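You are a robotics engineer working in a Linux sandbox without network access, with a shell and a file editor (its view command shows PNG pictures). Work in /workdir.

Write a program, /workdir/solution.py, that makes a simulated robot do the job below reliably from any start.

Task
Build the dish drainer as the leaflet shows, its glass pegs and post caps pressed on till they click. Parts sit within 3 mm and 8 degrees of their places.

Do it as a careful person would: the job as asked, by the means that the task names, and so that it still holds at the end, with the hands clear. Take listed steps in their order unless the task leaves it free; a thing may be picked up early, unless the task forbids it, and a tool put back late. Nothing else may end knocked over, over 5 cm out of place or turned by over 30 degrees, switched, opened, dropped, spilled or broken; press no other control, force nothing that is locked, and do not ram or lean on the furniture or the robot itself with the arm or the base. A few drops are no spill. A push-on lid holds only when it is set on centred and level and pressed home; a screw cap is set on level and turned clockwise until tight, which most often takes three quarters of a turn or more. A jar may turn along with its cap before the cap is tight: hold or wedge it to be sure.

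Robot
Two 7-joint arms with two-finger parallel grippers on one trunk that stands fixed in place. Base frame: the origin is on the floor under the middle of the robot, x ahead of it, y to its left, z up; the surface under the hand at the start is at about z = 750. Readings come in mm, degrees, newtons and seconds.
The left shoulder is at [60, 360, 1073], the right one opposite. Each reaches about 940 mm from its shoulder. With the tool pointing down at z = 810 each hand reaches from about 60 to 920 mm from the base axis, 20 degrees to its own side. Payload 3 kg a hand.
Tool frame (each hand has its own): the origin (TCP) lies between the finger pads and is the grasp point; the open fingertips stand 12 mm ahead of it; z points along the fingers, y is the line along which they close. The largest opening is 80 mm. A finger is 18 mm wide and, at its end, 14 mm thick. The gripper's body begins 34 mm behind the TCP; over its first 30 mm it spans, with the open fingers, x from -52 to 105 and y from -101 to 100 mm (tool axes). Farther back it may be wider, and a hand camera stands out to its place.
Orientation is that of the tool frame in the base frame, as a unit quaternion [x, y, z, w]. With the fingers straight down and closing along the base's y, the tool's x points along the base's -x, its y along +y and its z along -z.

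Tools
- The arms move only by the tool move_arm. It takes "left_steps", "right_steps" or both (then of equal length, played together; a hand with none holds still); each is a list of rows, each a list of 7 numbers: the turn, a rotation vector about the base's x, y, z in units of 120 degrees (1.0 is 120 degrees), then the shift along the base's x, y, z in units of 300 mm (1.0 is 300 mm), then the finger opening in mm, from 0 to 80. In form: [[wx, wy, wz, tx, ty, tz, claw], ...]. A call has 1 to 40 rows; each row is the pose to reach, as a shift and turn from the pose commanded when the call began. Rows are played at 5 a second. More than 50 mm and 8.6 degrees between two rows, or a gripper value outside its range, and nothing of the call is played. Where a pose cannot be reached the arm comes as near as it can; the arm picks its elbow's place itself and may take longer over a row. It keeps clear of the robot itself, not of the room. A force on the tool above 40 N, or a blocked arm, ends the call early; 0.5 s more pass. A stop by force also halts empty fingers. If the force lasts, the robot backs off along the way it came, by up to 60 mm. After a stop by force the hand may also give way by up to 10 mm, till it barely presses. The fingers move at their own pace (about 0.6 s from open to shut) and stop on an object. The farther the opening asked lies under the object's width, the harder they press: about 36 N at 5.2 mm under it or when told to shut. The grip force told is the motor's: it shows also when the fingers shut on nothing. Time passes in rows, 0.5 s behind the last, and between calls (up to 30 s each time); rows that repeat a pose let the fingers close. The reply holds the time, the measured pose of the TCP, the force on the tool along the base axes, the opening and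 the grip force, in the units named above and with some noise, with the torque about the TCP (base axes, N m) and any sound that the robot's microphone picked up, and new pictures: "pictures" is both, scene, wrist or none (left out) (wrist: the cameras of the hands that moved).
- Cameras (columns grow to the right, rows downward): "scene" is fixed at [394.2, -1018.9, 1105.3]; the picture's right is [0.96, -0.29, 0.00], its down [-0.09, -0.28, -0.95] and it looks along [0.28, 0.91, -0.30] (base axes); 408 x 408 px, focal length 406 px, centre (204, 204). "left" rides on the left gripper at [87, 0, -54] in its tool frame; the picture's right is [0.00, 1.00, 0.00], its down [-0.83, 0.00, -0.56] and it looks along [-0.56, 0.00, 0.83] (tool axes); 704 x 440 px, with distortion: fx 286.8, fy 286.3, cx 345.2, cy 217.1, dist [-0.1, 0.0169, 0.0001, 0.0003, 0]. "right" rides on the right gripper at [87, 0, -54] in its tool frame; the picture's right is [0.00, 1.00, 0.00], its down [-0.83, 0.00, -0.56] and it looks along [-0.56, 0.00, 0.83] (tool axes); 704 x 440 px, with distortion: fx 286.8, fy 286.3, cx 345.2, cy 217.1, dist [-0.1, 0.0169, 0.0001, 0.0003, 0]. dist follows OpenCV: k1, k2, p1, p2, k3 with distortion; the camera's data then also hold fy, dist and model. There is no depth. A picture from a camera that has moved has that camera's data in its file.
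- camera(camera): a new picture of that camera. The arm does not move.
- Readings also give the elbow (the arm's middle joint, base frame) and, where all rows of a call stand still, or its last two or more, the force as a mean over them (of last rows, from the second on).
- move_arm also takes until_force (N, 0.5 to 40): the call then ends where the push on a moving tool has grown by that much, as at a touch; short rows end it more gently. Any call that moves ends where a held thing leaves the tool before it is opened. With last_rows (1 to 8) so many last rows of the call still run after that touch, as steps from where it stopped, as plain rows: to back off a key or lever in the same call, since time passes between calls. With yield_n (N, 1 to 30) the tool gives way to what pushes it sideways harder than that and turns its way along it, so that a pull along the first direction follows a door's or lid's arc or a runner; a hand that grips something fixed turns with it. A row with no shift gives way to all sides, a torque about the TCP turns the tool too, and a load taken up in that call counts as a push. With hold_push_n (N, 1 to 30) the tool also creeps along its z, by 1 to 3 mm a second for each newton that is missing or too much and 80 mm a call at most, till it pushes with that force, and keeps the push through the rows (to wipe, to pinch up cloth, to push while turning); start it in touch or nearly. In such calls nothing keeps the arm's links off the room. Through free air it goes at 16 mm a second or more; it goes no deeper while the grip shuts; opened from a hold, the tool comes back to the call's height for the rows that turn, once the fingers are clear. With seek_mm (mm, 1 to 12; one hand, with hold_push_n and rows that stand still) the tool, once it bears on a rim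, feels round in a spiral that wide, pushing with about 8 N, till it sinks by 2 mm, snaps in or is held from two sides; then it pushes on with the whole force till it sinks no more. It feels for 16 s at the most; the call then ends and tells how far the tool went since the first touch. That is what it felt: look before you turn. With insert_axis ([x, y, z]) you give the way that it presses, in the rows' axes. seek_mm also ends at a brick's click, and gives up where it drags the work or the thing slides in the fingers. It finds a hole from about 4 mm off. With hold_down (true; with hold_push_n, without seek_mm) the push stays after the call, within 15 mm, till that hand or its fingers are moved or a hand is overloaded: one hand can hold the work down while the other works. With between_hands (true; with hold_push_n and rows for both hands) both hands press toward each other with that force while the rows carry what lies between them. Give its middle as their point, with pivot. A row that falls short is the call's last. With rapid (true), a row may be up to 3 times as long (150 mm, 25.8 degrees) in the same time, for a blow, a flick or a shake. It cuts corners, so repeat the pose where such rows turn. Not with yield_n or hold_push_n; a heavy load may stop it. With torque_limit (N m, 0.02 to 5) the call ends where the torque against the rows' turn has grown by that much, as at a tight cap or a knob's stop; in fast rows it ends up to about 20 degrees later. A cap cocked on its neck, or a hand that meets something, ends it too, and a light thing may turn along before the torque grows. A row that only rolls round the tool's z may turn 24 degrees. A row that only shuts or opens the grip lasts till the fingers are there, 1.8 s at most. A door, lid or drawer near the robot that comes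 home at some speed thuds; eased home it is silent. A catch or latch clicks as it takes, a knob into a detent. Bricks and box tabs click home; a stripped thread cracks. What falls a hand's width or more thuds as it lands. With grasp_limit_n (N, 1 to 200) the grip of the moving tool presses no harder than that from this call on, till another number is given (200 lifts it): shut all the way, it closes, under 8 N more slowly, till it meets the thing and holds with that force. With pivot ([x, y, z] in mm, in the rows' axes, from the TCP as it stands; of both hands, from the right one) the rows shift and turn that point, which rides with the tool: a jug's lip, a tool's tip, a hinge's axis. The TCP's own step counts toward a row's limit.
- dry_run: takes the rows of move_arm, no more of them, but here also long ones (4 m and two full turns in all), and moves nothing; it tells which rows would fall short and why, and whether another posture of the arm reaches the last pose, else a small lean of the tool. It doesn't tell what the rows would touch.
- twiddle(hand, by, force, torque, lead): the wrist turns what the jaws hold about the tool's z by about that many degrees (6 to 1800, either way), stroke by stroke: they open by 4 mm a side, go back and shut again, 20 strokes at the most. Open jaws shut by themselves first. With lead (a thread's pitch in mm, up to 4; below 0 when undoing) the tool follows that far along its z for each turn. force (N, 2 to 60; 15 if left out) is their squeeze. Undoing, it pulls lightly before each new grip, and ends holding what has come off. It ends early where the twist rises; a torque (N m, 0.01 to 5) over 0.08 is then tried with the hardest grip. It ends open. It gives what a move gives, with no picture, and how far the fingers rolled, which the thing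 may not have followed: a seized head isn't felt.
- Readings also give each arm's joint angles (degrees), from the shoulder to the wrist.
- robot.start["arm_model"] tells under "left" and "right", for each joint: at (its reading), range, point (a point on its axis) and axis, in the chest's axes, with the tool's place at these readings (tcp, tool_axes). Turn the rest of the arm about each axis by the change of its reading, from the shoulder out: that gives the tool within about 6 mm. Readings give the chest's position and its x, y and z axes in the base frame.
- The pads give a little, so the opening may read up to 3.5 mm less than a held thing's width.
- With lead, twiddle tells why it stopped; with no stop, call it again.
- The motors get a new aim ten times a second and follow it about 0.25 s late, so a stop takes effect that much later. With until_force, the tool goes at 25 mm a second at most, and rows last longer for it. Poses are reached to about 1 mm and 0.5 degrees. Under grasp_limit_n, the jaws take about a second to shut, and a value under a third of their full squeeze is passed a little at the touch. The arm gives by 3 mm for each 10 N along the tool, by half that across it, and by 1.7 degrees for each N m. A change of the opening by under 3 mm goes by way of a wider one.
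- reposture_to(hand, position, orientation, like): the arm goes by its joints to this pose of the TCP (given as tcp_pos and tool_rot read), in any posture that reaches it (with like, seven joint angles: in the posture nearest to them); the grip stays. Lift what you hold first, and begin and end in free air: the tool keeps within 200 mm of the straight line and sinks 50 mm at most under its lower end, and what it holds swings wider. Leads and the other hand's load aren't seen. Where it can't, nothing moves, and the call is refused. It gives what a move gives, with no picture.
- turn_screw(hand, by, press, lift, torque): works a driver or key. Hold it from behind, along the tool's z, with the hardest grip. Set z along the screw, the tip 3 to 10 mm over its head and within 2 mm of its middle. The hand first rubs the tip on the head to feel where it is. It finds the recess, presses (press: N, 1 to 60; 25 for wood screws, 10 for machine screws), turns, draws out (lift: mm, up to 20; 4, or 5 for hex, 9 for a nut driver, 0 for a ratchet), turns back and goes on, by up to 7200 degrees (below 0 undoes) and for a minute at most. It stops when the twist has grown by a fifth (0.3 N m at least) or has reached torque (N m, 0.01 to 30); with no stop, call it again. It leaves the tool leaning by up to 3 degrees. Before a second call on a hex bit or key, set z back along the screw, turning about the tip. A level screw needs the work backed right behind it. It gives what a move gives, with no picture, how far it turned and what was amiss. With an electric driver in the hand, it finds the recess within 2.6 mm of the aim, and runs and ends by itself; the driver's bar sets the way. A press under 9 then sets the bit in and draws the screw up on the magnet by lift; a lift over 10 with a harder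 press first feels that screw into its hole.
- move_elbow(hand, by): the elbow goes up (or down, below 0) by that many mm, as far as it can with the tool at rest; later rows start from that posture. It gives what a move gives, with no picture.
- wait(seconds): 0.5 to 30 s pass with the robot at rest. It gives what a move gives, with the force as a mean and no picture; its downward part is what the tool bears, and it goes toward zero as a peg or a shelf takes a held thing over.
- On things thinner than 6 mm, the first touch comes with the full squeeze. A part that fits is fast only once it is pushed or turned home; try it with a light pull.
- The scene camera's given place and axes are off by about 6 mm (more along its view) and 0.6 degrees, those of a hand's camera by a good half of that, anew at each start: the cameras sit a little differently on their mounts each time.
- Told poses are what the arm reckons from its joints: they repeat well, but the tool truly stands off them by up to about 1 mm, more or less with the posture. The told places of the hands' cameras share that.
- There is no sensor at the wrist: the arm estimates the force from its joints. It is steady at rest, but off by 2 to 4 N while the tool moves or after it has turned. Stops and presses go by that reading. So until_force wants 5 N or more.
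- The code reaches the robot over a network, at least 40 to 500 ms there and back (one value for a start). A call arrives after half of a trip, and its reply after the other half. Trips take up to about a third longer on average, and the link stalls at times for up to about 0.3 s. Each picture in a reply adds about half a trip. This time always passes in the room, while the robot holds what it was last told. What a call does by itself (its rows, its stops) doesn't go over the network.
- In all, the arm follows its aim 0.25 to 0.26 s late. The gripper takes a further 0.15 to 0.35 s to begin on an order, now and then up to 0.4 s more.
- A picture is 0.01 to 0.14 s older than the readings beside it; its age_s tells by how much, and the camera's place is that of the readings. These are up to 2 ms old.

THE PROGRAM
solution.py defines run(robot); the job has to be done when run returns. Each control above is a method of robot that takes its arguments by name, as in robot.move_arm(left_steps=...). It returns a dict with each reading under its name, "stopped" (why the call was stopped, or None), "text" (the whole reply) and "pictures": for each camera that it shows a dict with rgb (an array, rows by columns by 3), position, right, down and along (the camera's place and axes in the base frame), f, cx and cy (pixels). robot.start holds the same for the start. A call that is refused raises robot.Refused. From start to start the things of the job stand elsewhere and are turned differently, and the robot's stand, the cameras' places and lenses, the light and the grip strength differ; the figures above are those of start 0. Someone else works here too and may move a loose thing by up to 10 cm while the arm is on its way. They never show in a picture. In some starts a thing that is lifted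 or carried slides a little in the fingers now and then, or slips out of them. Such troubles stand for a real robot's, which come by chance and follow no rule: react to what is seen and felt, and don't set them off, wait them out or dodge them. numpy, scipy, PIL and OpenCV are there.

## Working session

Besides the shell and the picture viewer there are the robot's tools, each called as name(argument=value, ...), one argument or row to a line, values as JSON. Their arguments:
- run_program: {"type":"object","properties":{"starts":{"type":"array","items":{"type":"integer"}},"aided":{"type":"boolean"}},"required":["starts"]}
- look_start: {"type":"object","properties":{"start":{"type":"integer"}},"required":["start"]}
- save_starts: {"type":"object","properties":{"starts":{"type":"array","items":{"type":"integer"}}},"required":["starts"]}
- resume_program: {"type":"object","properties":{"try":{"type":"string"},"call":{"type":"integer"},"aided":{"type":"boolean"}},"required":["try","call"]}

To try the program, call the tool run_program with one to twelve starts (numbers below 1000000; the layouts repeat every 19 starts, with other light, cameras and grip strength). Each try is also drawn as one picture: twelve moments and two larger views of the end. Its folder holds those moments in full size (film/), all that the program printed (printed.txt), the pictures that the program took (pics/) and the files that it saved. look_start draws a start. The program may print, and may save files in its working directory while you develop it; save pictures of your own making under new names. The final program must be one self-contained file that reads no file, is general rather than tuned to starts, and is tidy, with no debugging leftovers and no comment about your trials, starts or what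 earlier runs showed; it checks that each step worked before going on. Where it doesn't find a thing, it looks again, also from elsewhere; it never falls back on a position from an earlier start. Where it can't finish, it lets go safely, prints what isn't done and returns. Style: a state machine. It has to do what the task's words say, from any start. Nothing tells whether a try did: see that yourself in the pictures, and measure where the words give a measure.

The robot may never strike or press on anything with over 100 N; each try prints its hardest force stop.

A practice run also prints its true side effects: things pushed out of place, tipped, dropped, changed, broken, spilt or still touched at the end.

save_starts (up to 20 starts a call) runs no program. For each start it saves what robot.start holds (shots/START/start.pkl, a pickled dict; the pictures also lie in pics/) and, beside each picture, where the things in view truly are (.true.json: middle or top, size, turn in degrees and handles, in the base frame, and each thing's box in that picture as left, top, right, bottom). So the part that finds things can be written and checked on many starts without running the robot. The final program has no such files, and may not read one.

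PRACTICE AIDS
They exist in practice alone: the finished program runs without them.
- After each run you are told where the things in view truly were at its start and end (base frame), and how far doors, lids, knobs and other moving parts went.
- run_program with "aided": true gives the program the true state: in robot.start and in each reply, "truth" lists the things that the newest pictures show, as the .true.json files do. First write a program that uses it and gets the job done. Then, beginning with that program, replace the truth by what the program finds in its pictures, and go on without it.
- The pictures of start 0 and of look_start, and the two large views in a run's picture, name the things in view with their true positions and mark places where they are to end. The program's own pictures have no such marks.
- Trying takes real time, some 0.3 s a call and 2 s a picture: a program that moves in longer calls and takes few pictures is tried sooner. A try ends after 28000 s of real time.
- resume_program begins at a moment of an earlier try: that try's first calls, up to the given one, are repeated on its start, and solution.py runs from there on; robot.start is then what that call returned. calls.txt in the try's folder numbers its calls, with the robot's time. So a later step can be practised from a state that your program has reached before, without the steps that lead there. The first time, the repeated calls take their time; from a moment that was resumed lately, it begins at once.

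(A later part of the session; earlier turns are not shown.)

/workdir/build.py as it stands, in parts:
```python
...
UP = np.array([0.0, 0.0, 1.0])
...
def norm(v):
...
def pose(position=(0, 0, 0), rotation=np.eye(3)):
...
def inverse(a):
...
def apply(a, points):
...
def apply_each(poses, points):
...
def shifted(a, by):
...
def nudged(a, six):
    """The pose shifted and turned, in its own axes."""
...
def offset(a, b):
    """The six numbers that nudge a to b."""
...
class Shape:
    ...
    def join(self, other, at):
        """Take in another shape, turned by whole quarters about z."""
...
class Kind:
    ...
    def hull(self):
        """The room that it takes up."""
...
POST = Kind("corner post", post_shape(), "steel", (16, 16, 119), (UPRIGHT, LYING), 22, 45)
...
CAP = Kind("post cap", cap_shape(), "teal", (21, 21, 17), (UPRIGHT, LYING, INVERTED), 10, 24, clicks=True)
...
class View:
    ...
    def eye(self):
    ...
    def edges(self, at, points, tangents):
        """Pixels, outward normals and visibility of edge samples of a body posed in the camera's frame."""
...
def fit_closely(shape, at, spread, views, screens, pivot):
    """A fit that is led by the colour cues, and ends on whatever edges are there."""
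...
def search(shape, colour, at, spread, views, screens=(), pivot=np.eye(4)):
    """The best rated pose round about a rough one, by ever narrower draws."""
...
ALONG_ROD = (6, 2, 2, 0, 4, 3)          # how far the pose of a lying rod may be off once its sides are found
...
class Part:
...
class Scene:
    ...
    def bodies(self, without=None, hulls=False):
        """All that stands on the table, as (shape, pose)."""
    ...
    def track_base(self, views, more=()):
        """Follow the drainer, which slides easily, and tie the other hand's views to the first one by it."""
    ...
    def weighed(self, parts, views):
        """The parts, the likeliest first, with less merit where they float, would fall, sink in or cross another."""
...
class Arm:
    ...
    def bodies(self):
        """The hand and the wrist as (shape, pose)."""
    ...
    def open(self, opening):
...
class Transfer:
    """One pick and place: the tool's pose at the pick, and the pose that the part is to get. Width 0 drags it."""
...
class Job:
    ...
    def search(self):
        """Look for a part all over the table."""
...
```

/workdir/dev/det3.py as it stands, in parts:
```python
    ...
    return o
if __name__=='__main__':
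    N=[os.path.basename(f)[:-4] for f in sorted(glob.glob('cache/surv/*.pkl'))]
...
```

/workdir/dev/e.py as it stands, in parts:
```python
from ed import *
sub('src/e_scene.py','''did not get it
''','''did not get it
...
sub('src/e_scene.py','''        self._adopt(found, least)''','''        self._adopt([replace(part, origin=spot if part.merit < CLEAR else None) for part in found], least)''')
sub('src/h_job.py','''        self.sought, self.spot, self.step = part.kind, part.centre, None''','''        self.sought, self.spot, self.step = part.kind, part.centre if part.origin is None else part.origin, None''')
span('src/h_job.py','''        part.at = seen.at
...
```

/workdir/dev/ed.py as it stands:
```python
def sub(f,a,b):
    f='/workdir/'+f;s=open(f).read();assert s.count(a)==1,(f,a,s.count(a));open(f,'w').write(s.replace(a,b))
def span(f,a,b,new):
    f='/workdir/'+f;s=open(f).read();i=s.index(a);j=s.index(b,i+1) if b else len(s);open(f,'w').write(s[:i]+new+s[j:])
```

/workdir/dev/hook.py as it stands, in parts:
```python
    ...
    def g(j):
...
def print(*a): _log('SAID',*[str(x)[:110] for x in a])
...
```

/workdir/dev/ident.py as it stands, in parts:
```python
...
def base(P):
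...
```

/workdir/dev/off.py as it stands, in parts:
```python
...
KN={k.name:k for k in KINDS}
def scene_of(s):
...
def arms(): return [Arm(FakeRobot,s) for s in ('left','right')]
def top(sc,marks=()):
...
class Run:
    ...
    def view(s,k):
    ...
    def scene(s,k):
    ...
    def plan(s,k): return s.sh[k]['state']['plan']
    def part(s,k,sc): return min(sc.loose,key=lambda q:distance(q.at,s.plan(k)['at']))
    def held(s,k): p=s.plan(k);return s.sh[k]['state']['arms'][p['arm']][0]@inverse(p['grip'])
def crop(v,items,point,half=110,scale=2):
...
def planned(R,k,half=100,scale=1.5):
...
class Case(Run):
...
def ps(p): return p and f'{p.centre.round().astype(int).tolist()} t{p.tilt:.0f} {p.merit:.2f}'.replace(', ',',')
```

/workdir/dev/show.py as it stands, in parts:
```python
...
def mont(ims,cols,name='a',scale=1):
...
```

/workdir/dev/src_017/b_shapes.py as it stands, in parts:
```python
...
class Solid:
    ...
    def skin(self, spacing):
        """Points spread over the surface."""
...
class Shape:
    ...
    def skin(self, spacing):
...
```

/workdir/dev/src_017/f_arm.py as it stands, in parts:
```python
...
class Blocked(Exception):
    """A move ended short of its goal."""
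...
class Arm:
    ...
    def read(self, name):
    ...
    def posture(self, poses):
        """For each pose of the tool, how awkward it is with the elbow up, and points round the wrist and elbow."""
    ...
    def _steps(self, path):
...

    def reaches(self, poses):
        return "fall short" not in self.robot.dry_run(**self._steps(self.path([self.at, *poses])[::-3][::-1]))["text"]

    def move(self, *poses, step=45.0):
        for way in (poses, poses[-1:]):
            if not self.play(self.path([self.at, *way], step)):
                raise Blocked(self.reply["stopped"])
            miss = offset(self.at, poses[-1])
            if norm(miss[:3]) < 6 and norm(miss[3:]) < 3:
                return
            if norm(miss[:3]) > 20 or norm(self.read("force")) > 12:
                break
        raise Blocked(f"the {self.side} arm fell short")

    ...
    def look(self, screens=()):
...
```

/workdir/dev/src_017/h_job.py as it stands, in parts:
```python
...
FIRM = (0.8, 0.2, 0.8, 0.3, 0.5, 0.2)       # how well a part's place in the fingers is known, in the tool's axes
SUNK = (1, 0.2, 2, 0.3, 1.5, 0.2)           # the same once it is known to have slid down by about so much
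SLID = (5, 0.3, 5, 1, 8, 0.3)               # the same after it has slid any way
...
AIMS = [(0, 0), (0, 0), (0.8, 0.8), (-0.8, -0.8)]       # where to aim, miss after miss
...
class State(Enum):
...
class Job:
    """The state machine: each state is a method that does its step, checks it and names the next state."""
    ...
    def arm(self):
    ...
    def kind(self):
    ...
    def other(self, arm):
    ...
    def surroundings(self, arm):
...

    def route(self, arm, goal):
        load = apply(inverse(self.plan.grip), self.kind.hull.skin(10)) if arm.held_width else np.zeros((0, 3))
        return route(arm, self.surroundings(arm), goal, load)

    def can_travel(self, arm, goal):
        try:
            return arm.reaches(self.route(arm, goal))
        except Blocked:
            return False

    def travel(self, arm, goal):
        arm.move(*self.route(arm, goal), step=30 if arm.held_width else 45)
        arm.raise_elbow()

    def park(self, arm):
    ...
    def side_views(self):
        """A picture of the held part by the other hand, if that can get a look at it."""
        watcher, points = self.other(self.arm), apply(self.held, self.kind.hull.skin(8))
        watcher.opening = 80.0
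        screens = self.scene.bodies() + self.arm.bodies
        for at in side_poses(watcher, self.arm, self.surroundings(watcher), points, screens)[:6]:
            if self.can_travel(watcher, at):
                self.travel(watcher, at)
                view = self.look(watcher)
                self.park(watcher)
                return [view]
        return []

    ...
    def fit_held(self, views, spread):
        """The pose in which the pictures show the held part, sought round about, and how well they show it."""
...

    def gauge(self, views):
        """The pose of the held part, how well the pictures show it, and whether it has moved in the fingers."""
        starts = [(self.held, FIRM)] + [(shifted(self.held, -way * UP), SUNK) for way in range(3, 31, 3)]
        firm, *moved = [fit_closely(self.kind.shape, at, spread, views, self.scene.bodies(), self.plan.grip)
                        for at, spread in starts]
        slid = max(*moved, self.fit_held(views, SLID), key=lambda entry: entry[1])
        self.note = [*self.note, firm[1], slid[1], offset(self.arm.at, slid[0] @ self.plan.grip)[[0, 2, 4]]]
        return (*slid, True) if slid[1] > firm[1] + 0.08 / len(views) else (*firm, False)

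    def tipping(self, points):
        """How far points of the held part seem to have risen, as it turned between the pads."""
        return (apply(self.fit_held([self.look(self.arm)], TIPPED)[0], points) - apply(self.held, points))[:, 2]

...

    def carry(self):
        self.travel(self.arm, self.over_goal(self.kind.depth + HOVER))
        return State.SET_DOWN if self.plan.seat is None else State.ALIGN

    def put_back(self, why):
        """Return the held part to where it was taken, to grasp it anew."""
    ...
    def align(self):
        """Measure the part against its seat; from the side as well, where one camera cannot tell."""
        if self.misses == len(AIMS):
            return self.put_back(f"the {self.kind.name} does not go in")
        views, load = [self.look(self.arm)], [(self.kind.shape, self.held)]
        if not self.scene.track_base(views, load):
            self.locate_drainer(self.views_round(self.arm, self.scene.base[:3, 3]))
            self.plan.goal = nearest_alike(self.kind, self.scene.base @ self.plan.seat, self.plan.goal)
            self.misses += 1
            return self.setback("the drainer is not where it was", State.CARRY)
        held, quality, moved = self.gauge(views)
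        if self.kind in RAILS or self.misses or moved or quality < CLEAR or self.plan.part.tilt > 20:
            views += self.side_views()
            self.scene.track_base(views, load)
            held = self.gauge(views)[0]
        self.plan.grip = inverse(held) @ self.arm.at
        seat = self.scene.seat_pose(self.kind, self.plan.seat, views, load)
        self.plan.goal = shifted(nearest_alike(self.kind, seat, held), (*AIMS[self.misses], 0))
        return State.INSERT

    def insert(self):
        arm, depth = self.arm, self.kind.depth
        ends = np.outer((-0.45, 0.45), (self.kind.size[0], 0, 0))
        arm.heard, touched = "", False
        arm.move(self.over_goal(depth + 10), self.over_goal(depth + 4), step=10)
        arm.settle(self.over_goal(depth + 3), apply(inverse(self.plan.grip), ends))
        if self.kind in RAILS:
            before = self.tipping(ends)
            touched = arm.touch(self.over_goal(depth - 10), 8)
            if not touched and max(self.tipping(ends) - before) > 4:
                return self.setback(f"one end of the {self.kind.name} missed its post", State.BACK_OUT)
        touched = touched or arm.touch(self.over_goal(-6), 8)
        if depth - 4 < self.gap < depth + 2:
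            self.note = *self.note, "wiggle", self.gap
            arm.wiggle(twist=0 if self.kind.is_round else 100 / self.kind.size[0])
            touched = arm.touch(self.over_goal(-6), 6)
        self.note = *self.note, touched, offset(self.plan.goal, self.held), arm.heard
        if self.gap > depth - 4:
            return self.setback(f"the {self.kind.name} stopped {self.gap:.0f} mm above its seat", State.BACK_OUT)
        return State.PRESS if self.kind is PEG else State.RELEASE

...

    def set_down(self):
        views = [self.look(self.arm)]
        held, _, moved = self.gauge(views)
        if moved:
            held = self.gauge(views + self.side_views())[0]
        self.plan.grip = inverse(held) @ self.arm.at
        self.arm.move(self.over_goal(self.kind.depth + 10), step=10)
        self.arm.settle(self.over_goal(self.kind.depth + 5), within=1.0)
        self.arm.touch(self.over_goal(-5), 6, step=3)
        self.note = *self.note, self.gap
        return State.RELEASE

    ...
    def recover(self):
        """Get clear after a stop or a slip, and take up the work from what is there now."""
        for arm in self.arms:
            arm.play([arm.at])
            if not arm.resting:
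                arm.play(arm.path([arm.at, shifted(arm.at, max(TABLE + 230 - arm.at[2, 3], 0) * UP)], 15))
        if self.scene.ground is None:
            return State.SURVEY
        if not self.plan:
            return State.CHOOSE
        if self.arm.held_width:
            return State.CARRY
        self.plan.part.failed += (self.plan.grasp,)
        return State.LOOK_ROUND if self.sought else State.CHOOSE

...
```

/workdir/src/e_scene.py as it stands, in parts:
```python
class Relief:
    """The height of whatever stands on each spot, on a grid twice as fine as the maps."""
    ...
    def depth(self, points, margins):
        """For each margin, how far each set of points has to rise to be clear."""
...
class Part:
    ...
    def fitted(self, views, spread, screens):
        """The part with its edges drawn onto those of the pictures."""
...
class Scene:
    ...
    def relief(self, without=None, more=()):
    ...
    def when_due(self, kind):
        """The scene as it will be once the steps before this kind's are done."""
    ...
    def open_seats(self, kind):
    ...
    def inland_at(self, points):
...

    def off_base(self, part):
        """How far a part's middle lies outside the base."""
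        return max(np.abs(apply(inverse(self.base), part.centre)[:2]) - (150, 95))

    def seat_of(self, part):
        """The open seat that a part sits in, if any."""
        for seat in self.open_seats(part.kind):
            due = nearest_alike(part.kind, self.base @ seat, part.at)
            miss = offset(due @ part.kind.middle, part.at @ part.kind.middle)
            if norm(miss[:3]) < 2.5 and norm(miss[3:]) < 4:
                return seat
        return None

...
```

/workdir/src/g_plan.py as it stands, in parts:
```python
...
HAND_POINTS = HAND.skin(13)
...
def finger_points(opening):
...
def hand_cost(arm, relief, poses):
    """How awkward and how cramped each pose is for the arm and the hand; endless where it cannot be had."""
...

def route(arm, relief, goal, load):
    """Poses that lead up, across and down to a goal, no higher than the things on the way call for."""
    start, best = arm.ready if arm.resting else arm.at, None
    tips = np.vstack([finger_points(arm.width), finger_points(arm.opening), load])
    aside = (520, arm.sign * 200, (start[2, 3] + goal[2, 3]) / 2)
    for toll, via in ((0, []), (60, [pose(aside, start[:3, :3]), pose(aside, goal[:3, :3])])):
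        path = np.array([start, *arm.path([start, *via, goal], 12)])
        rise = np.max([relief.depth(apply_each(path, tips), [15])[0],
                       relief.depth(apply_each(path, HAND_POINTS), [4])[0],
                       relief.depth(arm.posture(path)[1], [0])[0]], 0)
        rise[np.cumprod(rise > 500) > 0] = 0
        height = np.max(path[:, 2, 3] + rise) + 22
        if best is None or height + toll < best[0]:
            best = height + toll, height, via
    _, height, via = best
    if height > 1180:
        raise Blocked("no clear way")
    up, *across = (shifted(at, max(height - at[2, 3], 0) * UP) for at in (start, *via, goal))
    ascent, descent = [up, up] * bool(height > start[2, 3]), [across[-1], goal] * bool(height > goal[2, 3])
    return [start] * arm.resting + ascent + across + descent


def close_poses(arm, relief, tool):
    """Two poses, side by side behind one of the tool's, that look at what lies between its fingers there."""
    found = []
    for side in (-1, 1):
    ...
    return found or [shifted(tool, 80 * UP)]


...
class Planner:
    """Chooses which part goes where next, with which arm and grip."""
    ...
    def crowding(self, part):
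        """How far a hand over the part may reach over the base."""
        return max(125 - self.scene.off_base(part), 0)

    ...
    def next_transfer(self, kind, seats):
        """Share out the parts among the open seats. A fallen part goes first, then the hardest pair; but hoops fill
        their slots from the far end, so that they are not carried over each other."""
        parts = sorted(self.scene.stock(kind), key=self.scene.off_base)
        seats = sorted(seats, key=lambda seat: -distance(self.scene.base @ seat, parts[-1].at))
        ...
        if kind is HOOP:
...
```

```bash
cd /workdir/dev && export OMP_NUM_THREADS=1 && cat > t1.py <<'E'
from off import *
R=Run('017_start123');h0=R.held(227);v0,v1,v2,v3=[R.view(k) for k in(227,228,229,230)]
h1=R.sh[227]['state']['arms']['right'][0]@inverse(R.plan(229)['grip'])
c=Part(CAP,h0).centre
print(norm(v1.eye[:3,3]-c))
ims=[crop(v0,[(CAP.shape,h0)],c,55,3),crop(v1,[(CAP.shape,h0)],c,27.5,6),crop(v1,[(CAP.shape,h1)],c,27.5,6),crop(v2,[(CAP.shape,R.sh[229]['state']['arms']['right'][0]@inverse(R.plan(227)['grip']))],c,55,3)]
cv2.imwrite('/workdir/view/a.png',np.hstack(ims)[...,::-1])
E
python t1.py
```

```text
327.99729034738425
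```

View /workdir/view/a.png

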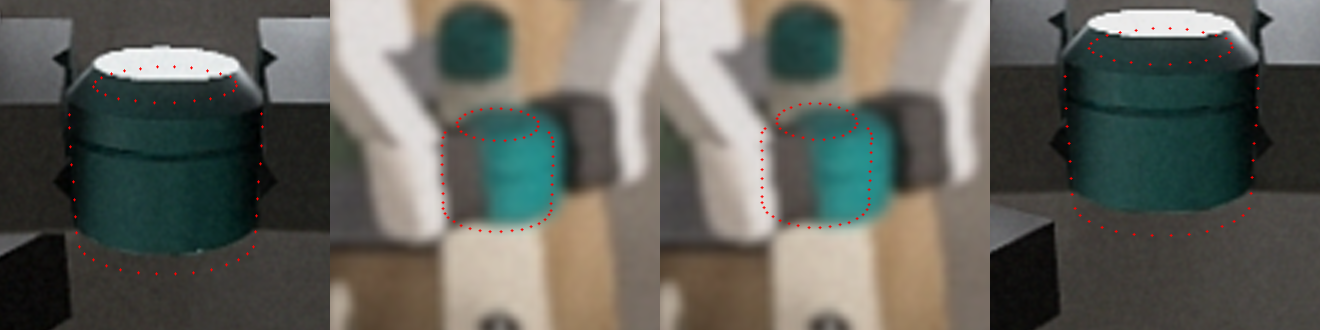

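```bash
cd /workdir/dev && export OMP_NUM_THREADS=1 && cat > t1.py <<'E'
from off import *
R=Run('017_start123');h0=R.held(227);sc=R.scene(227);vs=[R.view(k) for k in(227,228)];grip=R.plan(227)['grip'];T=h0@grip
load=[(CAP.shape,h0)]
for V in (vs[:1],vs):
    sc.track_base(V,load);o=[]
    for x,z in [(0,0),(-3,0),(-6,0),(3,0),(6,0),(0,-3),(-3,3),(-6,3),(-6,6)]:
        at,q=fit_closely(CAP.shape,nudged(T,(x,0,z,0,0,0))@inverse(grip),(2,.2,.8,.3,1.5,.2),V,sc.bodies(),grip)
        o.append(f'{x},{z}: {q:.2f} {offset(T,at@grip)[[0,2,4]].round(1)}')
    print(*o,sep=' | ')
    at,q=fit_closely(CAP.shape,nudged(T,(-6,0,0,0,0,0))@inverse(grip),(2,.2,.8,.3,1.5,.2),V,sc.bodies(),grip)
c=Part(CAP,h0).centre
ims=[crop(vs[0],[(CAP.shape,at)],c,55,3),crop(vs[1],[(CAP.shape,at)],c,27.5,6),planned(R,225,27.5,6),planned(R,226,41.25,4)]
cv2.imwrite('/workdir/view/a.png',np.hstack(ims)[...,::-1])
E
python t1.py
```

```text
0,0: 0.60 [0.3 0.  0. ] | -3,0: 0.92 [-2.3 -0.9 -0.7] | -6,0: 0.87 [-3.7 -0.4 -0.9] | 3,0: 0.69 [ 3.3 -0.1 -0.7] | 6,0: 0.61 [ 5.8 -0.1 -0.1] | 0,-3: 0.93 [-0.8 -2.1  0.2] | -3,3: 0.65 [-2.4  2.9 -0.3] | -6,3: 0.61 [-6.8  3.   0.1] | -6,6: 0.60 [-6.5  5.8 -0.4]
0,0: 0.57 [ 0.5 -0.5  0. ] | -3,0: 0.83 [-2.2 -1.  -0.8] | -6,0: 0.80 [-2.8 -0.8 -0.9] | 3,0: 0.65 [ 3.6 -0.3 -0.7] | 6,0: 0.65 [ 5.7 -0.1 -0.2] | 0,-3: 0.85 [-0.9 -2.   0.1] | -3,3: 0.47 [-2.6  3.1 -0.4] | -6,3: 0.58 [-6.9  3.2 -0. ] | -6,6: 0.56 [-5.7  5.3 -0.3]
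```

View /workdir/view/a.png

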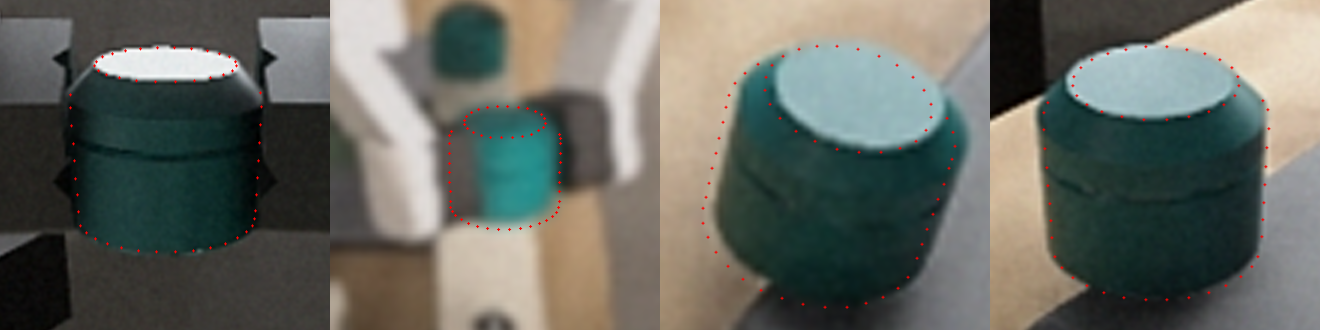

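```bash
cd /workdir/dev && export OMP_NUM_THREADS=1 && cat > e1.py <<'E'
from ed import *
f='src/h_job.py'
span(f,'    def gauge(','    def tipping(','''    def is_between_pads(self, at):
        """Whether the fingers could hold the part at a pose."""
        points = apply(inverse(self.arm.at) @ at, self.kind.shape.skin(2))
        return (np.abs(points[:, ::2] - (0, 1.5)) < (3, 8)).all(1).any()

    def gauge(self, views):
        """The pose of the held part, how well the pictures show it, and whether it has moved in the fingers."""
        ways = [-way * UP for way in (-3, *range(3, 31, 3))] + [way * self.arm.at[:3, 0] for way in (-6, -3, 3, 6)]
        starts = [(self.held, FIRM)] + [(shifted(self.held, way), SHIFTED) for way in ways]
        firm, *moved = [fit_closely(self.kind.shape, at, spread, views, self.scene.bodies(), self.plan.grip)
                        for at, spread in starts]
        moved = [entry for entry in (*moved, self.fit_held(views, SLID)) if self.is_between_pads(entry[0])]
        slid = max([firm, *moved], key=lambda entry: entry[1])
        self.note = [*self.note, firm[1], slid[1], offset(self.arm.at, slid[0] @ self.plan.grip)[[0, 2, 4]]]
        return (*slid, True) if slid[1] > firm[1] + 0.08 / len(views) else (*firm, False)

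''')
sub(f,"SUNK = (1, 0.2, 2, 0.3, 1.5, 0.2)           # the same once it is known to have slid down by about so much","SHIFTED = (1.2, 0.2, 2, 0.3, 1.5, 0.2)      # the same once it is known to have shifted by about so much")
E
python e1.py; sed -n 1,169p ../src/b_shapes.py | grep -n "def skin" -A12 | head -40; cat posts.out
```

```text
32:    def skin(self, spacing):
33-        """Points spread over the surface."""
34-        axes = [np.linspace(-1, 1, int(2 * half / spacing) + 2 + self.is_round) for half in self.half]
35-        grid = np.stack(np.meshgrid(*axes), -1).reshape(-1, 3)
36-        grid = grid[np.abs(grid).max(1) == 1]
37-        if self.is_round:
38-            grid[:, :2] = unit(grid[:, :2]) * np.abs(grid[:, :2]).max(1, keepdims=True)
39-        return self.centre + grid * self.half
40-
41-
42-class Shape:
43-    """A rigid body as edges that a camera sees and as solids that hide things or stand in the way.
44-
--
145:    def skin(self, spacing):
146-        return np.concatenate([solid.skin(spacing) for solid in self.solids])
147-
148-    @cached_property
149-    def sketch(self):
150-        """The same shape with fewer edge samples."""
151-        shape = Shape()
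152-        shape.edges = self.edges[::len(self.edges) // 110 + 1]
153-        return shape
154-
155-    @cached_property
156-    def plain(self):
157-        """The same shape without colour cues, for any background."""
```

```bash
cd /workdir/dev && export OMP_NUM_THREADS=1 && python -c "
from ed import *
sub('src/h_job.py','self.kind.shape.skin(2))','self.kind.hull.skin(2))')" && cat > gau.py <<'E'
from off import *
from types import SimpleNamespace as NS
def job(R,k):
    j=Job(FakeRobot);j.scene=R.scene(k);p=R.plan(k);a=j.arms[p['arm']=='right'];a.bias=inverse(a.reading)@R.sh[k]['state']['arms'][p['arm']][0]
    j.plan=Transfer(0,a,Part(KN[p['kind']],p['at']),p['grasp'],p['grip'],p['width'],p['opening'],p['goal'],p['seat']);j.note='';return j
if __name__=='__main__':
  for d in sys.argv[1:]:
    R=Run(d);n=0;o=[]
    for k,s in enumerate(R.sh):
        if s['tag'] in('align','set_down') and R.sh[k-1]['tag']=='grasp':
            j=job(R,k);at,q,m=j.gauge([R.view(k)]);n+=1
            if m or q<.7:o.append(f"#{k}{j.kind.name[-4:]}{'D'*(s['tag']!='align')} {j.note[0]:.2f}>{j.note[1]:.2f}{j.note[2].round().astype(int).tolist()}")
    print(d[5:],n,' '.join(o).replace('0.','.').replace(', ',','))
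E
timeout 570 python gau.py 016_start11{2,3,4,5,6,7} 017_start12{3,4}; cat posts.out
```

```text
tart112 22 
tart113 22 #86rail .74>.93[6,3,0]
tart114 21 #77rail .84>.93[3,1,0]
tart115 23 #88rail .76>.89[6,0,2] #95rail .83>.92[-3,1,0] #106rail .58>.91[-1,0,3] #161 cap .46>.92[-3,-1,0]
tart116 22 #125 cap .67>.68[6,0,0]
tart117 23 #101railD .70>.92[2,0,-4] #120rail .84>.94[0,0,0] #142 cap .70>.92[-1,3,0]
tart123 30 #42hoopD .51>.64[-1,-3,0] #66hoopD .58>.86[-2,-1,0] #144railD .48>.64[1,-3,0] #211 capD .85>.94[-2,0,0] #227 cap .60>.93[-2,-1,-1] #250 capD .56>.91[-2,-1,0]
tart124 15 
```

```bash
cd /workdir && python - <<'E'
import glob,re,numpy as np,collections
G=collections.defaultdict(list)
for f in glob.glob('runs/01[67]_*/log.txt'):
    k=None
    for l in open(f):
        if l.startswith('choose') and '==' in l:k=' '.join(l.split('==')[1].split()[:2])
        if l.startswith('insert') and '[' in l:G[k].append(float(re.search(r'\[(.*?)\]',l).group(1).split()[2]))
for k,v in G.items():v=np.sort(v);print(k,len(v),v[:3],np.median(v),v[-8:])
E
cat dev/posts.out
```

```text
plate hoop 100 [-1.2 -1.  -0.8] 0.0 [0.6 0.6 0.6 0.7 0.8 0.9 4.7 5.8]
glass peg 40 [2.1 2.2 2.8] 4.6 [5.  5.  5.1 5.3 5.8 5.9 5.9 5.9]
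cutlery cup 20 [-0.7 -0.7 -0.7] -0.35 [-0.2 -0.2 -0.2 -0.2 -0.1  0.1  0.1  0.4]
corner post 78 [-1.1 -0.9 -0.6] 0.2 [0.6 0.6 0.7 0.7 0.8 0.9 0.9 1.1]
long rail 35 [-0.8 -0.7 -0.7] 0.0 [ 0.2  0.4  0.8  0.9  0.9  1.4  1.4 26.4]
short rail 33 [-0.8 -0.8 -0.8] -0.1 [ 0.2  0.3  0.4  0.4  0.4  0.5  0.6 11.1]
post cap 67 [-1.1 -1.1 -1.1] -0.3 [0.3 0.4 0.5 1.2 2.3 5.3 6.2 6.2]
```

```bash
cd /workdir/dev && export OMP_NUM_THREADS=1 && cat > e1.py <<'E'
from ed import *
f='src/f_arm.py'
span(f,'    def reaches(','    def move(','''    def reaches(self, poses):
        rows = [at for leg in zip([self.at, *poses], poses) for at in self.path(leg)[::-3][::-1]]
        return "fall short" not in self.robot.dry_run(**self._steps(rows))["text"]

''')
f='src/g_plan.py'
span(f,'def route(','def close_poses(','''def route(arm, relief, goal, load, bends=()):
    """Poses that lead up, across and down to a goal, no higher than the things on the way call for; if that is
    easily done, by way of some spots."""
    start, best = arm.ready if arm.resting else arm.at, None
    tips = np.vstack([finger_points(arm.width), finger_points(arm.opening), load])
    aside, direct = (520, arm.sign * 200, (start[2, 3] + goal[2, 3]) / 2), arm.path([start, goal], 12)
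    bent = [shifted(at, (spot - at[:3, 3]) * (1, 1, 0))
            for spot, at in zip(bends, direct[len(direct) // 2::len(direct) // 3 + 1])]
    for toll, via in ((0, []), (-40, bent), (60, [pose(aside, start[:3, :3]), pose(aside, goal[:3, :3])])):
        path = np.array([start, *arm.path([start, *via, goal], 12)])
        rise = np.max([relief.depth(apply_each(path, tips), [15])[0],
                       relief.depth(apply_each(path, HAND_POINTS), [4])[0],
                       relief.depth(arm.posture(path)[1], [0])[0]], 0)
        rise[np.cumprod(rise > 500) > 0] = 0
        height = path[:, 2, 3] = np.max(path[:, 2, 3] + rise) + 22
        if via is bent and not np.isfinite(arm.posture(path)[0]).all():
            continue
        if best is None or height + toll < best[0]:
            best = height + toll, height, via
    _, height, via = best
    if height > 1180:
        raise Blocked("no clear way")
    up, *across = (shifted(at, max(height - at[2, 3], 0) * UP) for at in (start, *via, goal))
    ascent, descent = [up, up] * bool(height > start[2, 3]), [across[-1], goal] * bool(height > goal[2, 3])
    return [start] * arm.resting + ascent + across + descent


''')
f='src/e_scene.py'
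span(f,'    def off_base(','    def seat_of(','''    def off_base(self, points):
        """How far points lie outside the base."""
        return (np.abs(apply(inverse(self.base), points)[..., :2]) - (150, 95)).max(-1)

    def way_round(self, start, goal):
        """The spots to carry a thing by, so that it is least over the drainer and the table's edges."""
        def risk(bends):
            legs = zip((start, *bends), (*bends, goal))
            points = np.concatenate([np.linspace(a, b, int(norm((b - a)[:2]) / 5) + 2) for a, b in legs])
            return np.sum(2.2 - np.tanh(self.off_base(points) / 60) - np.tanh(self.inland_at(points) / 80))

        corners = apply(self.base, [(x, y, 0) for x in (-190, 190) for y in (-140, 140)])
        return min((bends for count in range(3) for bends in itertools.permutations(corners, count)), key=risk)

''')
import re
for f in('src/g_plan.py','src/h_job.py'):
    p='/workdir/'+f;s=open(p).read();s=s.replace('off_base(part)','off_base(part.centre)').replace('key=self.scene.off_base)','key=lambda part: self.scene.off_base(part.centre))');open(p,'w').write(s)
f='src/h_job.py'
span(f,'    def route(','    def travel(','''    def route(self, arm, goal):
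        load = apply(inverse(self.plan.grip), self.kind.hull.skin(10)) if arm.held_width else np.zeros((0, 3))
        bends = self.scene.way_round(arm.at[:3, 3], goal[:3, 3]) if arm.held_width and self.kind is CAP else ()
        return route(arm, self.surroundings(arm), goal, load, bends)

    def can_travel(self, arm, goal):
        try:
            return arm.reaches(self.route(arm, goal))
        except (Blocked, self.robot.Refused):
            return False

''')
sub(f,'''                self.travel(watcher, at)
                view = self.look(watcher)
                self.park(watcher)
''','''                way = self.route(watcher, at)
                self.travel(watcher, at)
                view = self.look(watcher)
                watcher.move(*way[::-1])
                self.park(watcher)
''')
sub(f,'''    def carry(self):
''','''    def carry(self):
        if not self.other(self.arm).resting:
            self.travel(self.arm, self.arm.ready)
            self.park(self.other(self.arm))
''')
sub(f,'if self.misses == len(AIMS):','if self.misses >= len(AIMS):')
sub(f,'or self.plan.part.tilt > 20:','or self.plan.part.tilt > 12:')
sub(f,'''        if self.arm.held_width:
            return State.CARRY
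''','''        if self.arm.held_width:
            self.misses += 1
            return State.CARRY
''')
sub(f,'''        arm, depth = self.arm, self.kind.depth
''','''        arm, depth = self.arm, self.kind.depth
        entered = depth - (6 if self.kind is CAP else 4)
''')
sub(f,'if depth - 4 < self.gap < depth + 2:','if entered < self.gap < depth + 2:')
sub(f,'if self.gap > depth - 4:','if self.gap > entered:')
E
python e1.py; grep -n "off_base" *.py | grep -v "^e1" | head; cat posts.out; cat > t1.py <<'E'
from off import *
ims=[]
for s in (0,3,5,7,11,13,9,16):
    sc=scene_of(s).when_due(CAP);A=arms();P=Planner(sc,A);im=top(sc).copy()[::-1,::-1].copy();o=[]
    for n in range(4):
        t=P.next_transfer(CAP,sc.open_seats(CAP))
        if t.seat is None:break
        a=t.arm;a.bias=inverse(a.reading)@shifted(t.grasp,25*UP);g=shifted(t.goal@t.grip,34*UP);sc.loose.remove(t.part);a.opening=21;a.reply=dict(a.reply);a.reply[a.side+'_gripper_width']=21
        b=sc.way_round(a.at[:3,3],g[:3,3]);w=route(a,sc.relief(),g,apply(inverse(t.grip),CAP.hull.skin(10)),b)
        o.append(f'{a.side[0]}{len(b)}/{len(w)} h{max(x[2,3] for x in w):.0f}')
        cv2.polylines(im,[np.array([((x[:2,3]-Relief.ORIGIN)/1.25-60)[::-1] for x in w]).astype(np.int32)],False,(255,255,255),2)
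        sc.fitted.append((CAP,t.seat))
    print(s,o);ims.append(im[100:580,80:800][::-1,::-1])
mont(ims,4,scale=.45)
E
python t1.py
```

```text
drops.py:16:    p=Part(kind,at);sc.loose.append(p);return sc,p,rng,f'{kind.name[-4:]}{n} {"ULI"[po]} {xy.round().astype(int).tolist()} h{d:.0f} ob{sc.off_base(p):.0f}:'
0 ['r1/3 h920', 'r0/3 h918', 'r1/4 h917', 'r0/3 h919']
3 ['r1/3 h921', 'r0/3 h918', 'r0/3 h917', 'r1/6 h920']
5 ['r1/4 h917', 'r1/3 h919', 'l2/5 h918', 'r0/3 h917']Traceback (most recent call last):
  File "/workdir/dev/t1.py", line 7, in <module>
    if t.seat is None:break
       ^^^^^^
AttributeError: 'NoneType' object has no attribute 'seat'
```

View /workdir/view/a.png

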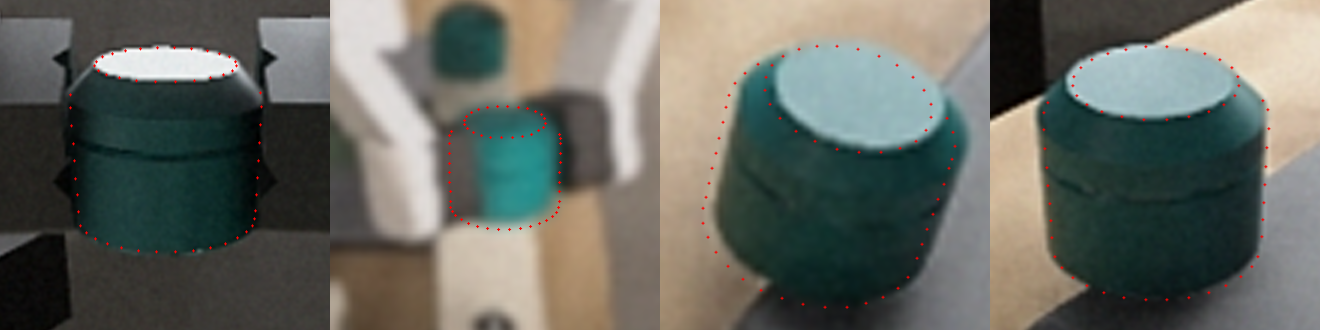

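```bash
cd /workdir/dev && export OMP_NUM_THREADS=1 && sed -i 's/sc.off_base(p)/sc.off_base(p.centre)/' drops.py; sed -i 's/if t.seat is None:break/if not t or t.seat is None:break/' t1.py && python t1.py; cat posts.out
```

```text
0 ['r1/3 h920', 'r0/3 h918', 'r1/4 h917', 'r0/3 h919']
3 ['r1/3 h921', 'r0/3 h918', 'r0/3 h917', 'r1/6 h920']
5 ['r1/4 h917', 'r1/3 h919', 'l2/5 h918', 'r0/3 h917']
7 ['r0/3 h926', 'r1/3 h918', 'r0/3 h917']
11 ['l1/4 h917', 'r0/3 h922', 'r0/3 h919']
13 ['r0/3 h917', 'r1/4 h917', 'r0/3 h917']
9 ['r0/3 h917', 'r0/3 h917', 'l1/3 h920', 'r0/3 h918']
16 ['l2/3 h918', 'r0/3 h919', 'r0/3 h917', 'r1/6 h920']
23 15_102_91 post BAD [477,152,758] t90 .70 true [470,152,758] t89 .00 ph [515,156,770] t145 .54 44s | 15_104_100 post .65/.55 e0 38s | 15_106_463 post .75/.60 e1 80s | 16_119_88 post .57/.39 e1 41s | 17_122_135 post BAD None true [584,356,775] t89 .00 ph [541,360,783] t146 .47 45s | 17_122_159 post BAD [624,401,766] t90 .64 true [730,484,766] t91 .00 ph [716,509,757] t123 .57 91s | 17_125_76 post .62/.38 e0 50s | 17_128_102 post BAD None true [568,158,778] t141 .00 ph [623,160,772] t105 .41 61s | 17_128_127 post BAD None true None ph [629,158,772] t105 .46 59s | 17_131_203 post BAD None true None ph [631,-447,756] t86 .50 50s | 17_131_78 post .67/.43 e0 67s
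```

View /workdir/view/a.png

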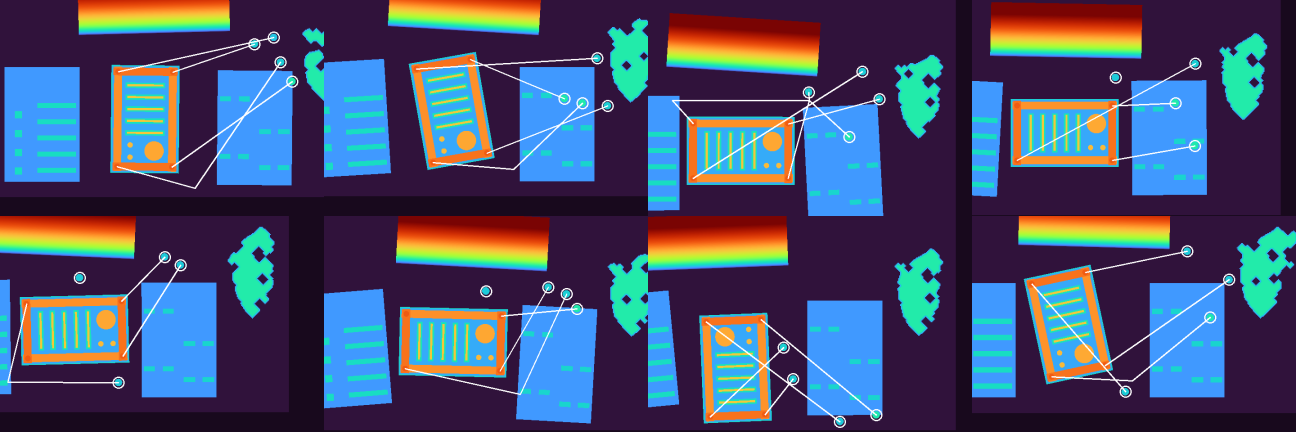

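```bash
cd /workdir/dev && export OMP_NUM_THREADS=1 && cat > e1.py <<'E'
from ed import *
f='src/e_scene.py'
sub(f,'np.sum(2.2 - np.tanh(self.off_base(points) / 60) - np.tanh(self.inland_at(points) / 80))','np.sum(3.2 - np.tanh(self.off_base(points) / 50) - 2 * np.tanh(self.inland_at(points) / 65))')
sub(f,'for x in (-190, 190) for y in (-140, 140)])','for x in (-190, -150, 150, 190) for y in (-140, 140)])')
f='src/g_plan.py'
sub(f,'''        height = path[:, 2, 3] = np.max(path[:, 2, 3] + rise) + 22
        if via is bent and not np.isfinite(arm.posture(path)[0]).all():
            continue
''','''        height = np.max(path[:, 2, 3] + rise) + 22
''')
sub(f,'''    bent = [shifted(at, (spot - at[:3, 3]) * (1, 1, 0))
            for spot, at in zip(bends, direct[len(direct) // 2::len(direct) // 3 + 1])]
''','''    bent = [pose((*spot[:2], goal[2, 3]), at[:3, :3])
            for spot, at in zip(bends, direct[len(direct) // 2::len(direct) // 3 + 1])]
    bent = [at for at in bent if np.isfinite(arm.posture(at[None])[0][0])]
''')
E
python e1.py; python t1.py
```

```text
0 ['r1/3 h920', 'r0/3 h918', 'r1/4 h917', 'r0/3 h919']
3 ['r1/3 h921', 'r0/3 h918', 'r0/3 h917', 'r1/6 h920']
5 ['r1/4 h917', 'r1/3 h919', 'l2/5 h918', 'r0/3 h917']
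7 ['r0/3 h926', 'r1/3 h918', 'r0/3 h917']
11 ['l1/4 h917', 'r1/4 h922', 'r0/3 h919']
13 ['r0/3 h917', 'r2/5 h917', 'r0/3 h917']
9 ['r0/3 h917', 'r0/3 h917', 'l1/3 h920', 'r1/4 h918']
16 ['l2/4 h918', 'r0/3 h919', 'r0/3 h917', 'r1/6 h920']
```

View /workdir/view/a.png

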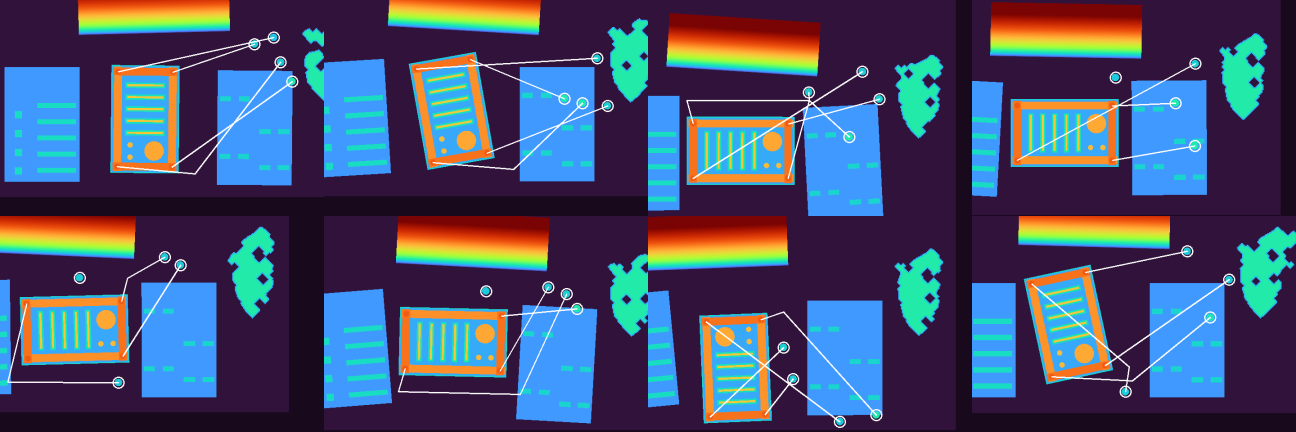

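```bash
cd /workdir/dev && export OMP_NUM_THREADS=1 && cat > e1.py <<'E'
from ed import *
f='src/g_plan.py'
span(f,'    aside, direct = ','    for toll, via in','''    aside, bent = (520, arm.sign * 200, (start[2, 3] + goal[2, 3]) / 2), []
    for spot in bends:
        tries = np.array([pose((*spot[:2], goal[2, 3]), at[:3, :3]) for at in arm.path([goal, start])])
        costs = hand_cost(arm, relief, tries)
        bent += [tries[costs.argmin()]] * bool(costs.min() < np.inf)
''')
E
python e1.py; sed -i "s/        o.append(f/        if b and len(w)==3:print(a.side,b,[a.posture(np.array([pose((*s[:2],g[2,3]),g[:3,:3])]))[0] for s in b],pp(g),pp(a.at))\n        o.append(f/" t1.py; python t1.py
```

```text
right (array([859.65,  89.57, 750.03]),) [array([inf])] [801.   26.2 920.3  14.4 150. ] [ 895.6 -405.6  789.9  -26.2  150. ]
0 ['r1/3 h920', 'r0/3 h918', 'r1/4 h917', 'r0/3 h919']
3 ['r1/4 h921', 'r0/3 h918', 'r0/3 h917', 'r1/4 h917']
right (array([720.6 , 286.86, 750.13]),) [array([inf])] [504.5 229.1 918.6 -60.1 165. ] [ 800.6 -241.2  789.6 -176.   165. ]
5 ['r1/4 h917', 'r1/3 h919', 'l2/5 h918', 'r0/3 h917']
right (array([770.06, 286.92, 749.74]),) [array([inf])] [554.1 228.9 917.8 -90.  165. ] [ 822.5 -265.2  789.6 -177.2  165. ]
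7 ['r0/3 h926', 'r1/3 h918', 'r0/3 h917']
11 ['l1/4 h917', 'r1/4 h922', 'r0/3 h919']
13 ['r0/3 h917', 'r2/5 h917', 'r0/3 h917']
left (array([772.64, -20.77, 749.7 ]),) [array([inf])] [ 705.6  192.6  920.4 -147.6  165. ] [ 428.7 -178.7  791.4  178.4  165. ]
9 ['r0/3 h917', 'r0/3 h917', 'l1/3 h920', 'r1/4 h918']
16 ['l2/4 h918', 'r0/3 h919', 'r0/3 h917', 'r1/6 h920']
```

```bash
cd /workdir/dev && export OMP_NUM_THREADS=1 && cat > e1.py <<'E'
from ed import *
span('src/e_scene.py','    def way_round(','    def seat_of(','')
f='src/g_plan.py'
span(f,'def route(','    for toll, via in','''def way_round(arm, scene, goal):
    """Poses to carry a small thing by, so that it is least over the drainer and the table's edges."""
    def risk(bends):
        spots = [at[:3, 3] for at in (arm.at, *bends, goal)]
        points = np.concatenate([np.linspace(a, b, int(norm((b - a)[:2]) / 5) + 2) for a, b in zip(spots, spots[1:])])
        return np.sum(3.2 - np.tanh(scene.off_base(points) / 50) - 2 * np.tanh(scene.inland_at(points) / 65))

    relief, corners = scene.relief(), []
    for x, y, _ in apply(scene.base, [(x, y, 0) for x in (-190, -150, 150, 190) for y in (-140, 140)]):
        tries = np.array([pose((x, y, goal[2, 3]), at[:3, :3]) for at in arm.path([goal, arm.at])])
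        costs = hand_cost(arm, relief, tries)
        corners += [tries[costs.argmin()]] * bool(costs.min() < np.inf)
    return min((bends for count in range(3) for bends in itertools.permutations(corners, count)), key=risk)


def route(arm, relief, goal, load, bends=()):
    """Poses that lead up, across and down to a goal, no higher than the things on the way call for; if that is
    easily done, by way of some bends."""
    start, best = arm.ready if arm.resting else arm.at, None
    tips = np.vstack([finger_points(arm.width), finger_points(arm.opening), load])
    aside = (520, arm.sign * 200, (start[2, 3] + goal[2, 3]) / 2)
''')
sub(f,'(-40, bent)','(-40, bends)')
sub('src/h_job.py','self.scene.way_round(arm.at[:3, 3], goal[:3, 3]) if','way_round(arm, self.scene, goal) if')
E
python e1.py; sed -i "s/b=sc.way_round(a.at\[:3,3\],g\[:3,3\])/b=way_round(a,sc,g)/" t1.py; python t1.py
```

```text
0 ['r1/4 h920', 'r0/3 h918', 'r1/4 h917', 'r0/3 h919']
3 ['r1/4 h921', 'r0/3 h918', 'r0/3 h917', 'r1/4 h917']
5 ['r1/4 h917', 'r2/5 h919', 'l2/5 h918', 'r0/3 h917']
7 ['r0/3 h926', 'r2/5 h918', 'r0/3 h917']
11 ['l1/4 h917', 'r1/4 h922', 'r0/3 h919']
13 ['r0/3 h917', 'r2/5 h917', 'r0/3 h917']
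9 ['r0/3 h917', 'r0/3 h917', 'l0/3 h920', 'r1/4 h918']
16 ['l2/5 h918', 'r0/3 h919', 'r0/3 h917', 'r1/6 h920']
```

View /workdir/view/a.png

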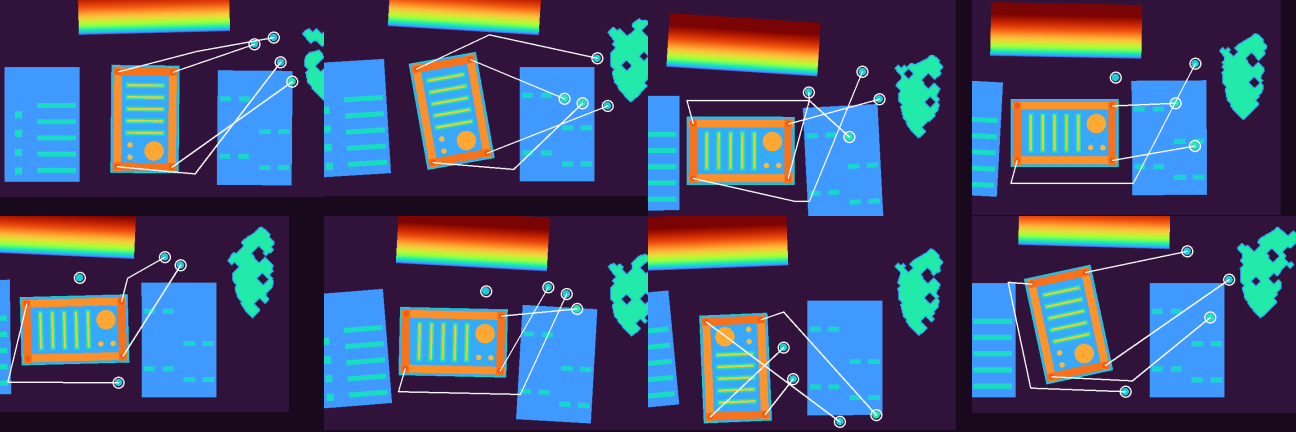

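```bash
cd /workdir/dev && export OMP_NUM_THREADS=1 && python -c "
from ed import *
sub('src/h_job.py','if arm.held_width and self.kind is CAP else ()','if arm.held_width and self.kind is CAP and not self.misses else ()')"; sed -n 113,150p ../runs/017_start122/log.txt | cut -c1-150 | grep -v "^grasp\|^align"; grep -n -A14 "INJECTED corner" ../runs/017_start128/log.txt | cut -c1-150; cat > t1.py <<'E'
from off import *
ims=[]
for n in ('017_122_135','017_122_159','017_128_102'):
    C=Case(n);p=C.true.fitted(C.vs,ALONG_ROD,C.sc.bodies());print(n,C.spot,ps(p),ps(C.sc.weighed([p],C.vs)[0]))
    ims+=[crop(v,[(POST.shape,p.at)]*(k==0),p.centre,100,1.55) for k,v in enumerate(C.vs)]
mont(ims,4)
E
python t1.py
```

```text
SAID INJECTED corner post [527.6 355.3 803.7]
SAID Setback: the corner post slipped out of the fingers
look_round #135-138 t1021 32s  missing (0 0 0 1 0 0 0) base (0.75 0.65 0.71 0.82) [-0.1 0.0 -1.0 0.1]
search #139-146 t1084 22s  (post (581 335 761) 91 0.64) missing (0 0 0 0 0 0 0) base (0.72 0.69 0.70 0.76) [-0.6 0.1 0.3 -0.1]
choose  t1084 5s  == corner post left 0 [581.3 334.9 760.7] -> [460.5 283.3 761.6] tilt 91 DRAG lean 0 0
SAID Setback: a corner post lies otherwise than it seemed
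inspect #147-148 t1119 16s (0.62 [-46.2 30.8 13.6 -17.9 29.3 -112.6])
choose  t1119 3s  == corner post left 8.57 [587.7 353.0 781.0] -> [702.8 531.5 776.0] tilt 117 DOWN89 lean 27 3
inspect #149-150 t1144 18s (0.57 [33.5 -8.3 5.7 -41.3 15.1 171.3])
set_down #152-152 t1183 0s (0.86 0.77 [0.0 2.6 -0.0] -5.08)
choose  t1185 0s  == corner post left 8.26 [732.5 480.0 765.6] -> [529.7 209.0 759.7] tilt 90 seat lean 45 45
SAID Setback: a corner post lies otherwise than it seemed
inspect #153-153 t1191 1s (0.59 [3.6 6.5 8.4 1.2 0.0 0.0])
choose  t1191 2s  == corner post left 8.98 [741.3 475.3 762.1] -> [702.8 531.5 768.0] tilt 90 DOWN89 lean 0 0
inspect #154-155 t1200 16s (0.79 [-4.4 -5.9 -7.9 -0.7 1.0 1.8])
set_down #157-157 t1235 0s (0.79 0.86 [2.5 3.7 -6.6] -2.06)
choose  t1238 0s  == corner post left 8.26 [732.5 480.0 765.6] -> [529.7 209.0 759.7] tilt 90 seat lean 45 45
SAID Setback: a corner post is not where it was seen
inspect #158-158 t1243 0s (0.49 [9.3 7.2 4.5 0.8 0.0 0.0])
look_round #159-162 t1257 50s  (post (624 401 766) 90 0.64) missing (0 0 0 0 0 0 0) base (0.65 0.63 0.56 0.65) [0.4 0.1 0.2 0.1]
choose  t1257 6s  == corner post left 0 [623.8 400.7 765.7] -> [608.5 381.4 765.7] tilt 90 DRAG lean 0 0
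SAID Setback: a corner post is not where it was seen
inspect #163-164 t1292 18s (0.46 [-0.2 -0.7 0.4 -1.0 0.1 -0.0])
look_round #165-168 t1322 54s  missing (0 0 0 1 0 0 0) base (0.67 0.62 0.55 0.64) [0.0 0.0 0.0 0.0]
search #169-176 t1388 53s  (post (722 462 769) 102 0.56) missing (0 0 0 0 0 0 0) base (0.72 0.68 0.70 0.76) [-0.4 -0.0 -0.4 -0.2]
choose  t1388 4s  == corner post left 3.28 [721.7 462.2 768.5] -> [597.5 472.5 758.0] tilt 102 DOWN0 lean 42 60
inspect #177-178 t1426 18s (0.88 [33.7 -15.9 125.0 51.4 -136.8 -44.6])
set_down #180-180 t1472 0s (0.91 0.84 [-3.7 3.7 3.5] 0.43)
choose  t1475 0s  == corner post left 0.00 [597.5 472.5 816.5] -> [529.7 209.1 759.6] tilt 0 seat lean 0 0
inspect #181-182 t1486 1s (0.80 [-0.4 -0.6 1.1 0.0 -0.0 -9.5])
insert  t1506 0s (True [-0.5 0.0 0.5 0.1 0.0 0.2] )
verify #185-185 t1512 0s (0.66 [0.1 -0.8 0.1 -0.4 0.1 -0.0]) base (0.66) [0.4 0.1 -0.0 0.0]
choose  t1512 3s  == long rail left 1.16 [646.2 -67.3 771.7] -> [686.7 81.9 844.6] tilt 0 seat lean 0 0
017_122_135 [527.23 393.84 851.25] [584,356,775] t89 0.76 [584,356,775] t89 0.50
017_122_159 [732.5  480.   765.65] [730,484,766] t90 0.67 [730,484,766] t90 0.67
017_128_102 [546.    98.24 856.61] [568,158,778] t141 0.46 [568,158,778] t141 0.43
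```

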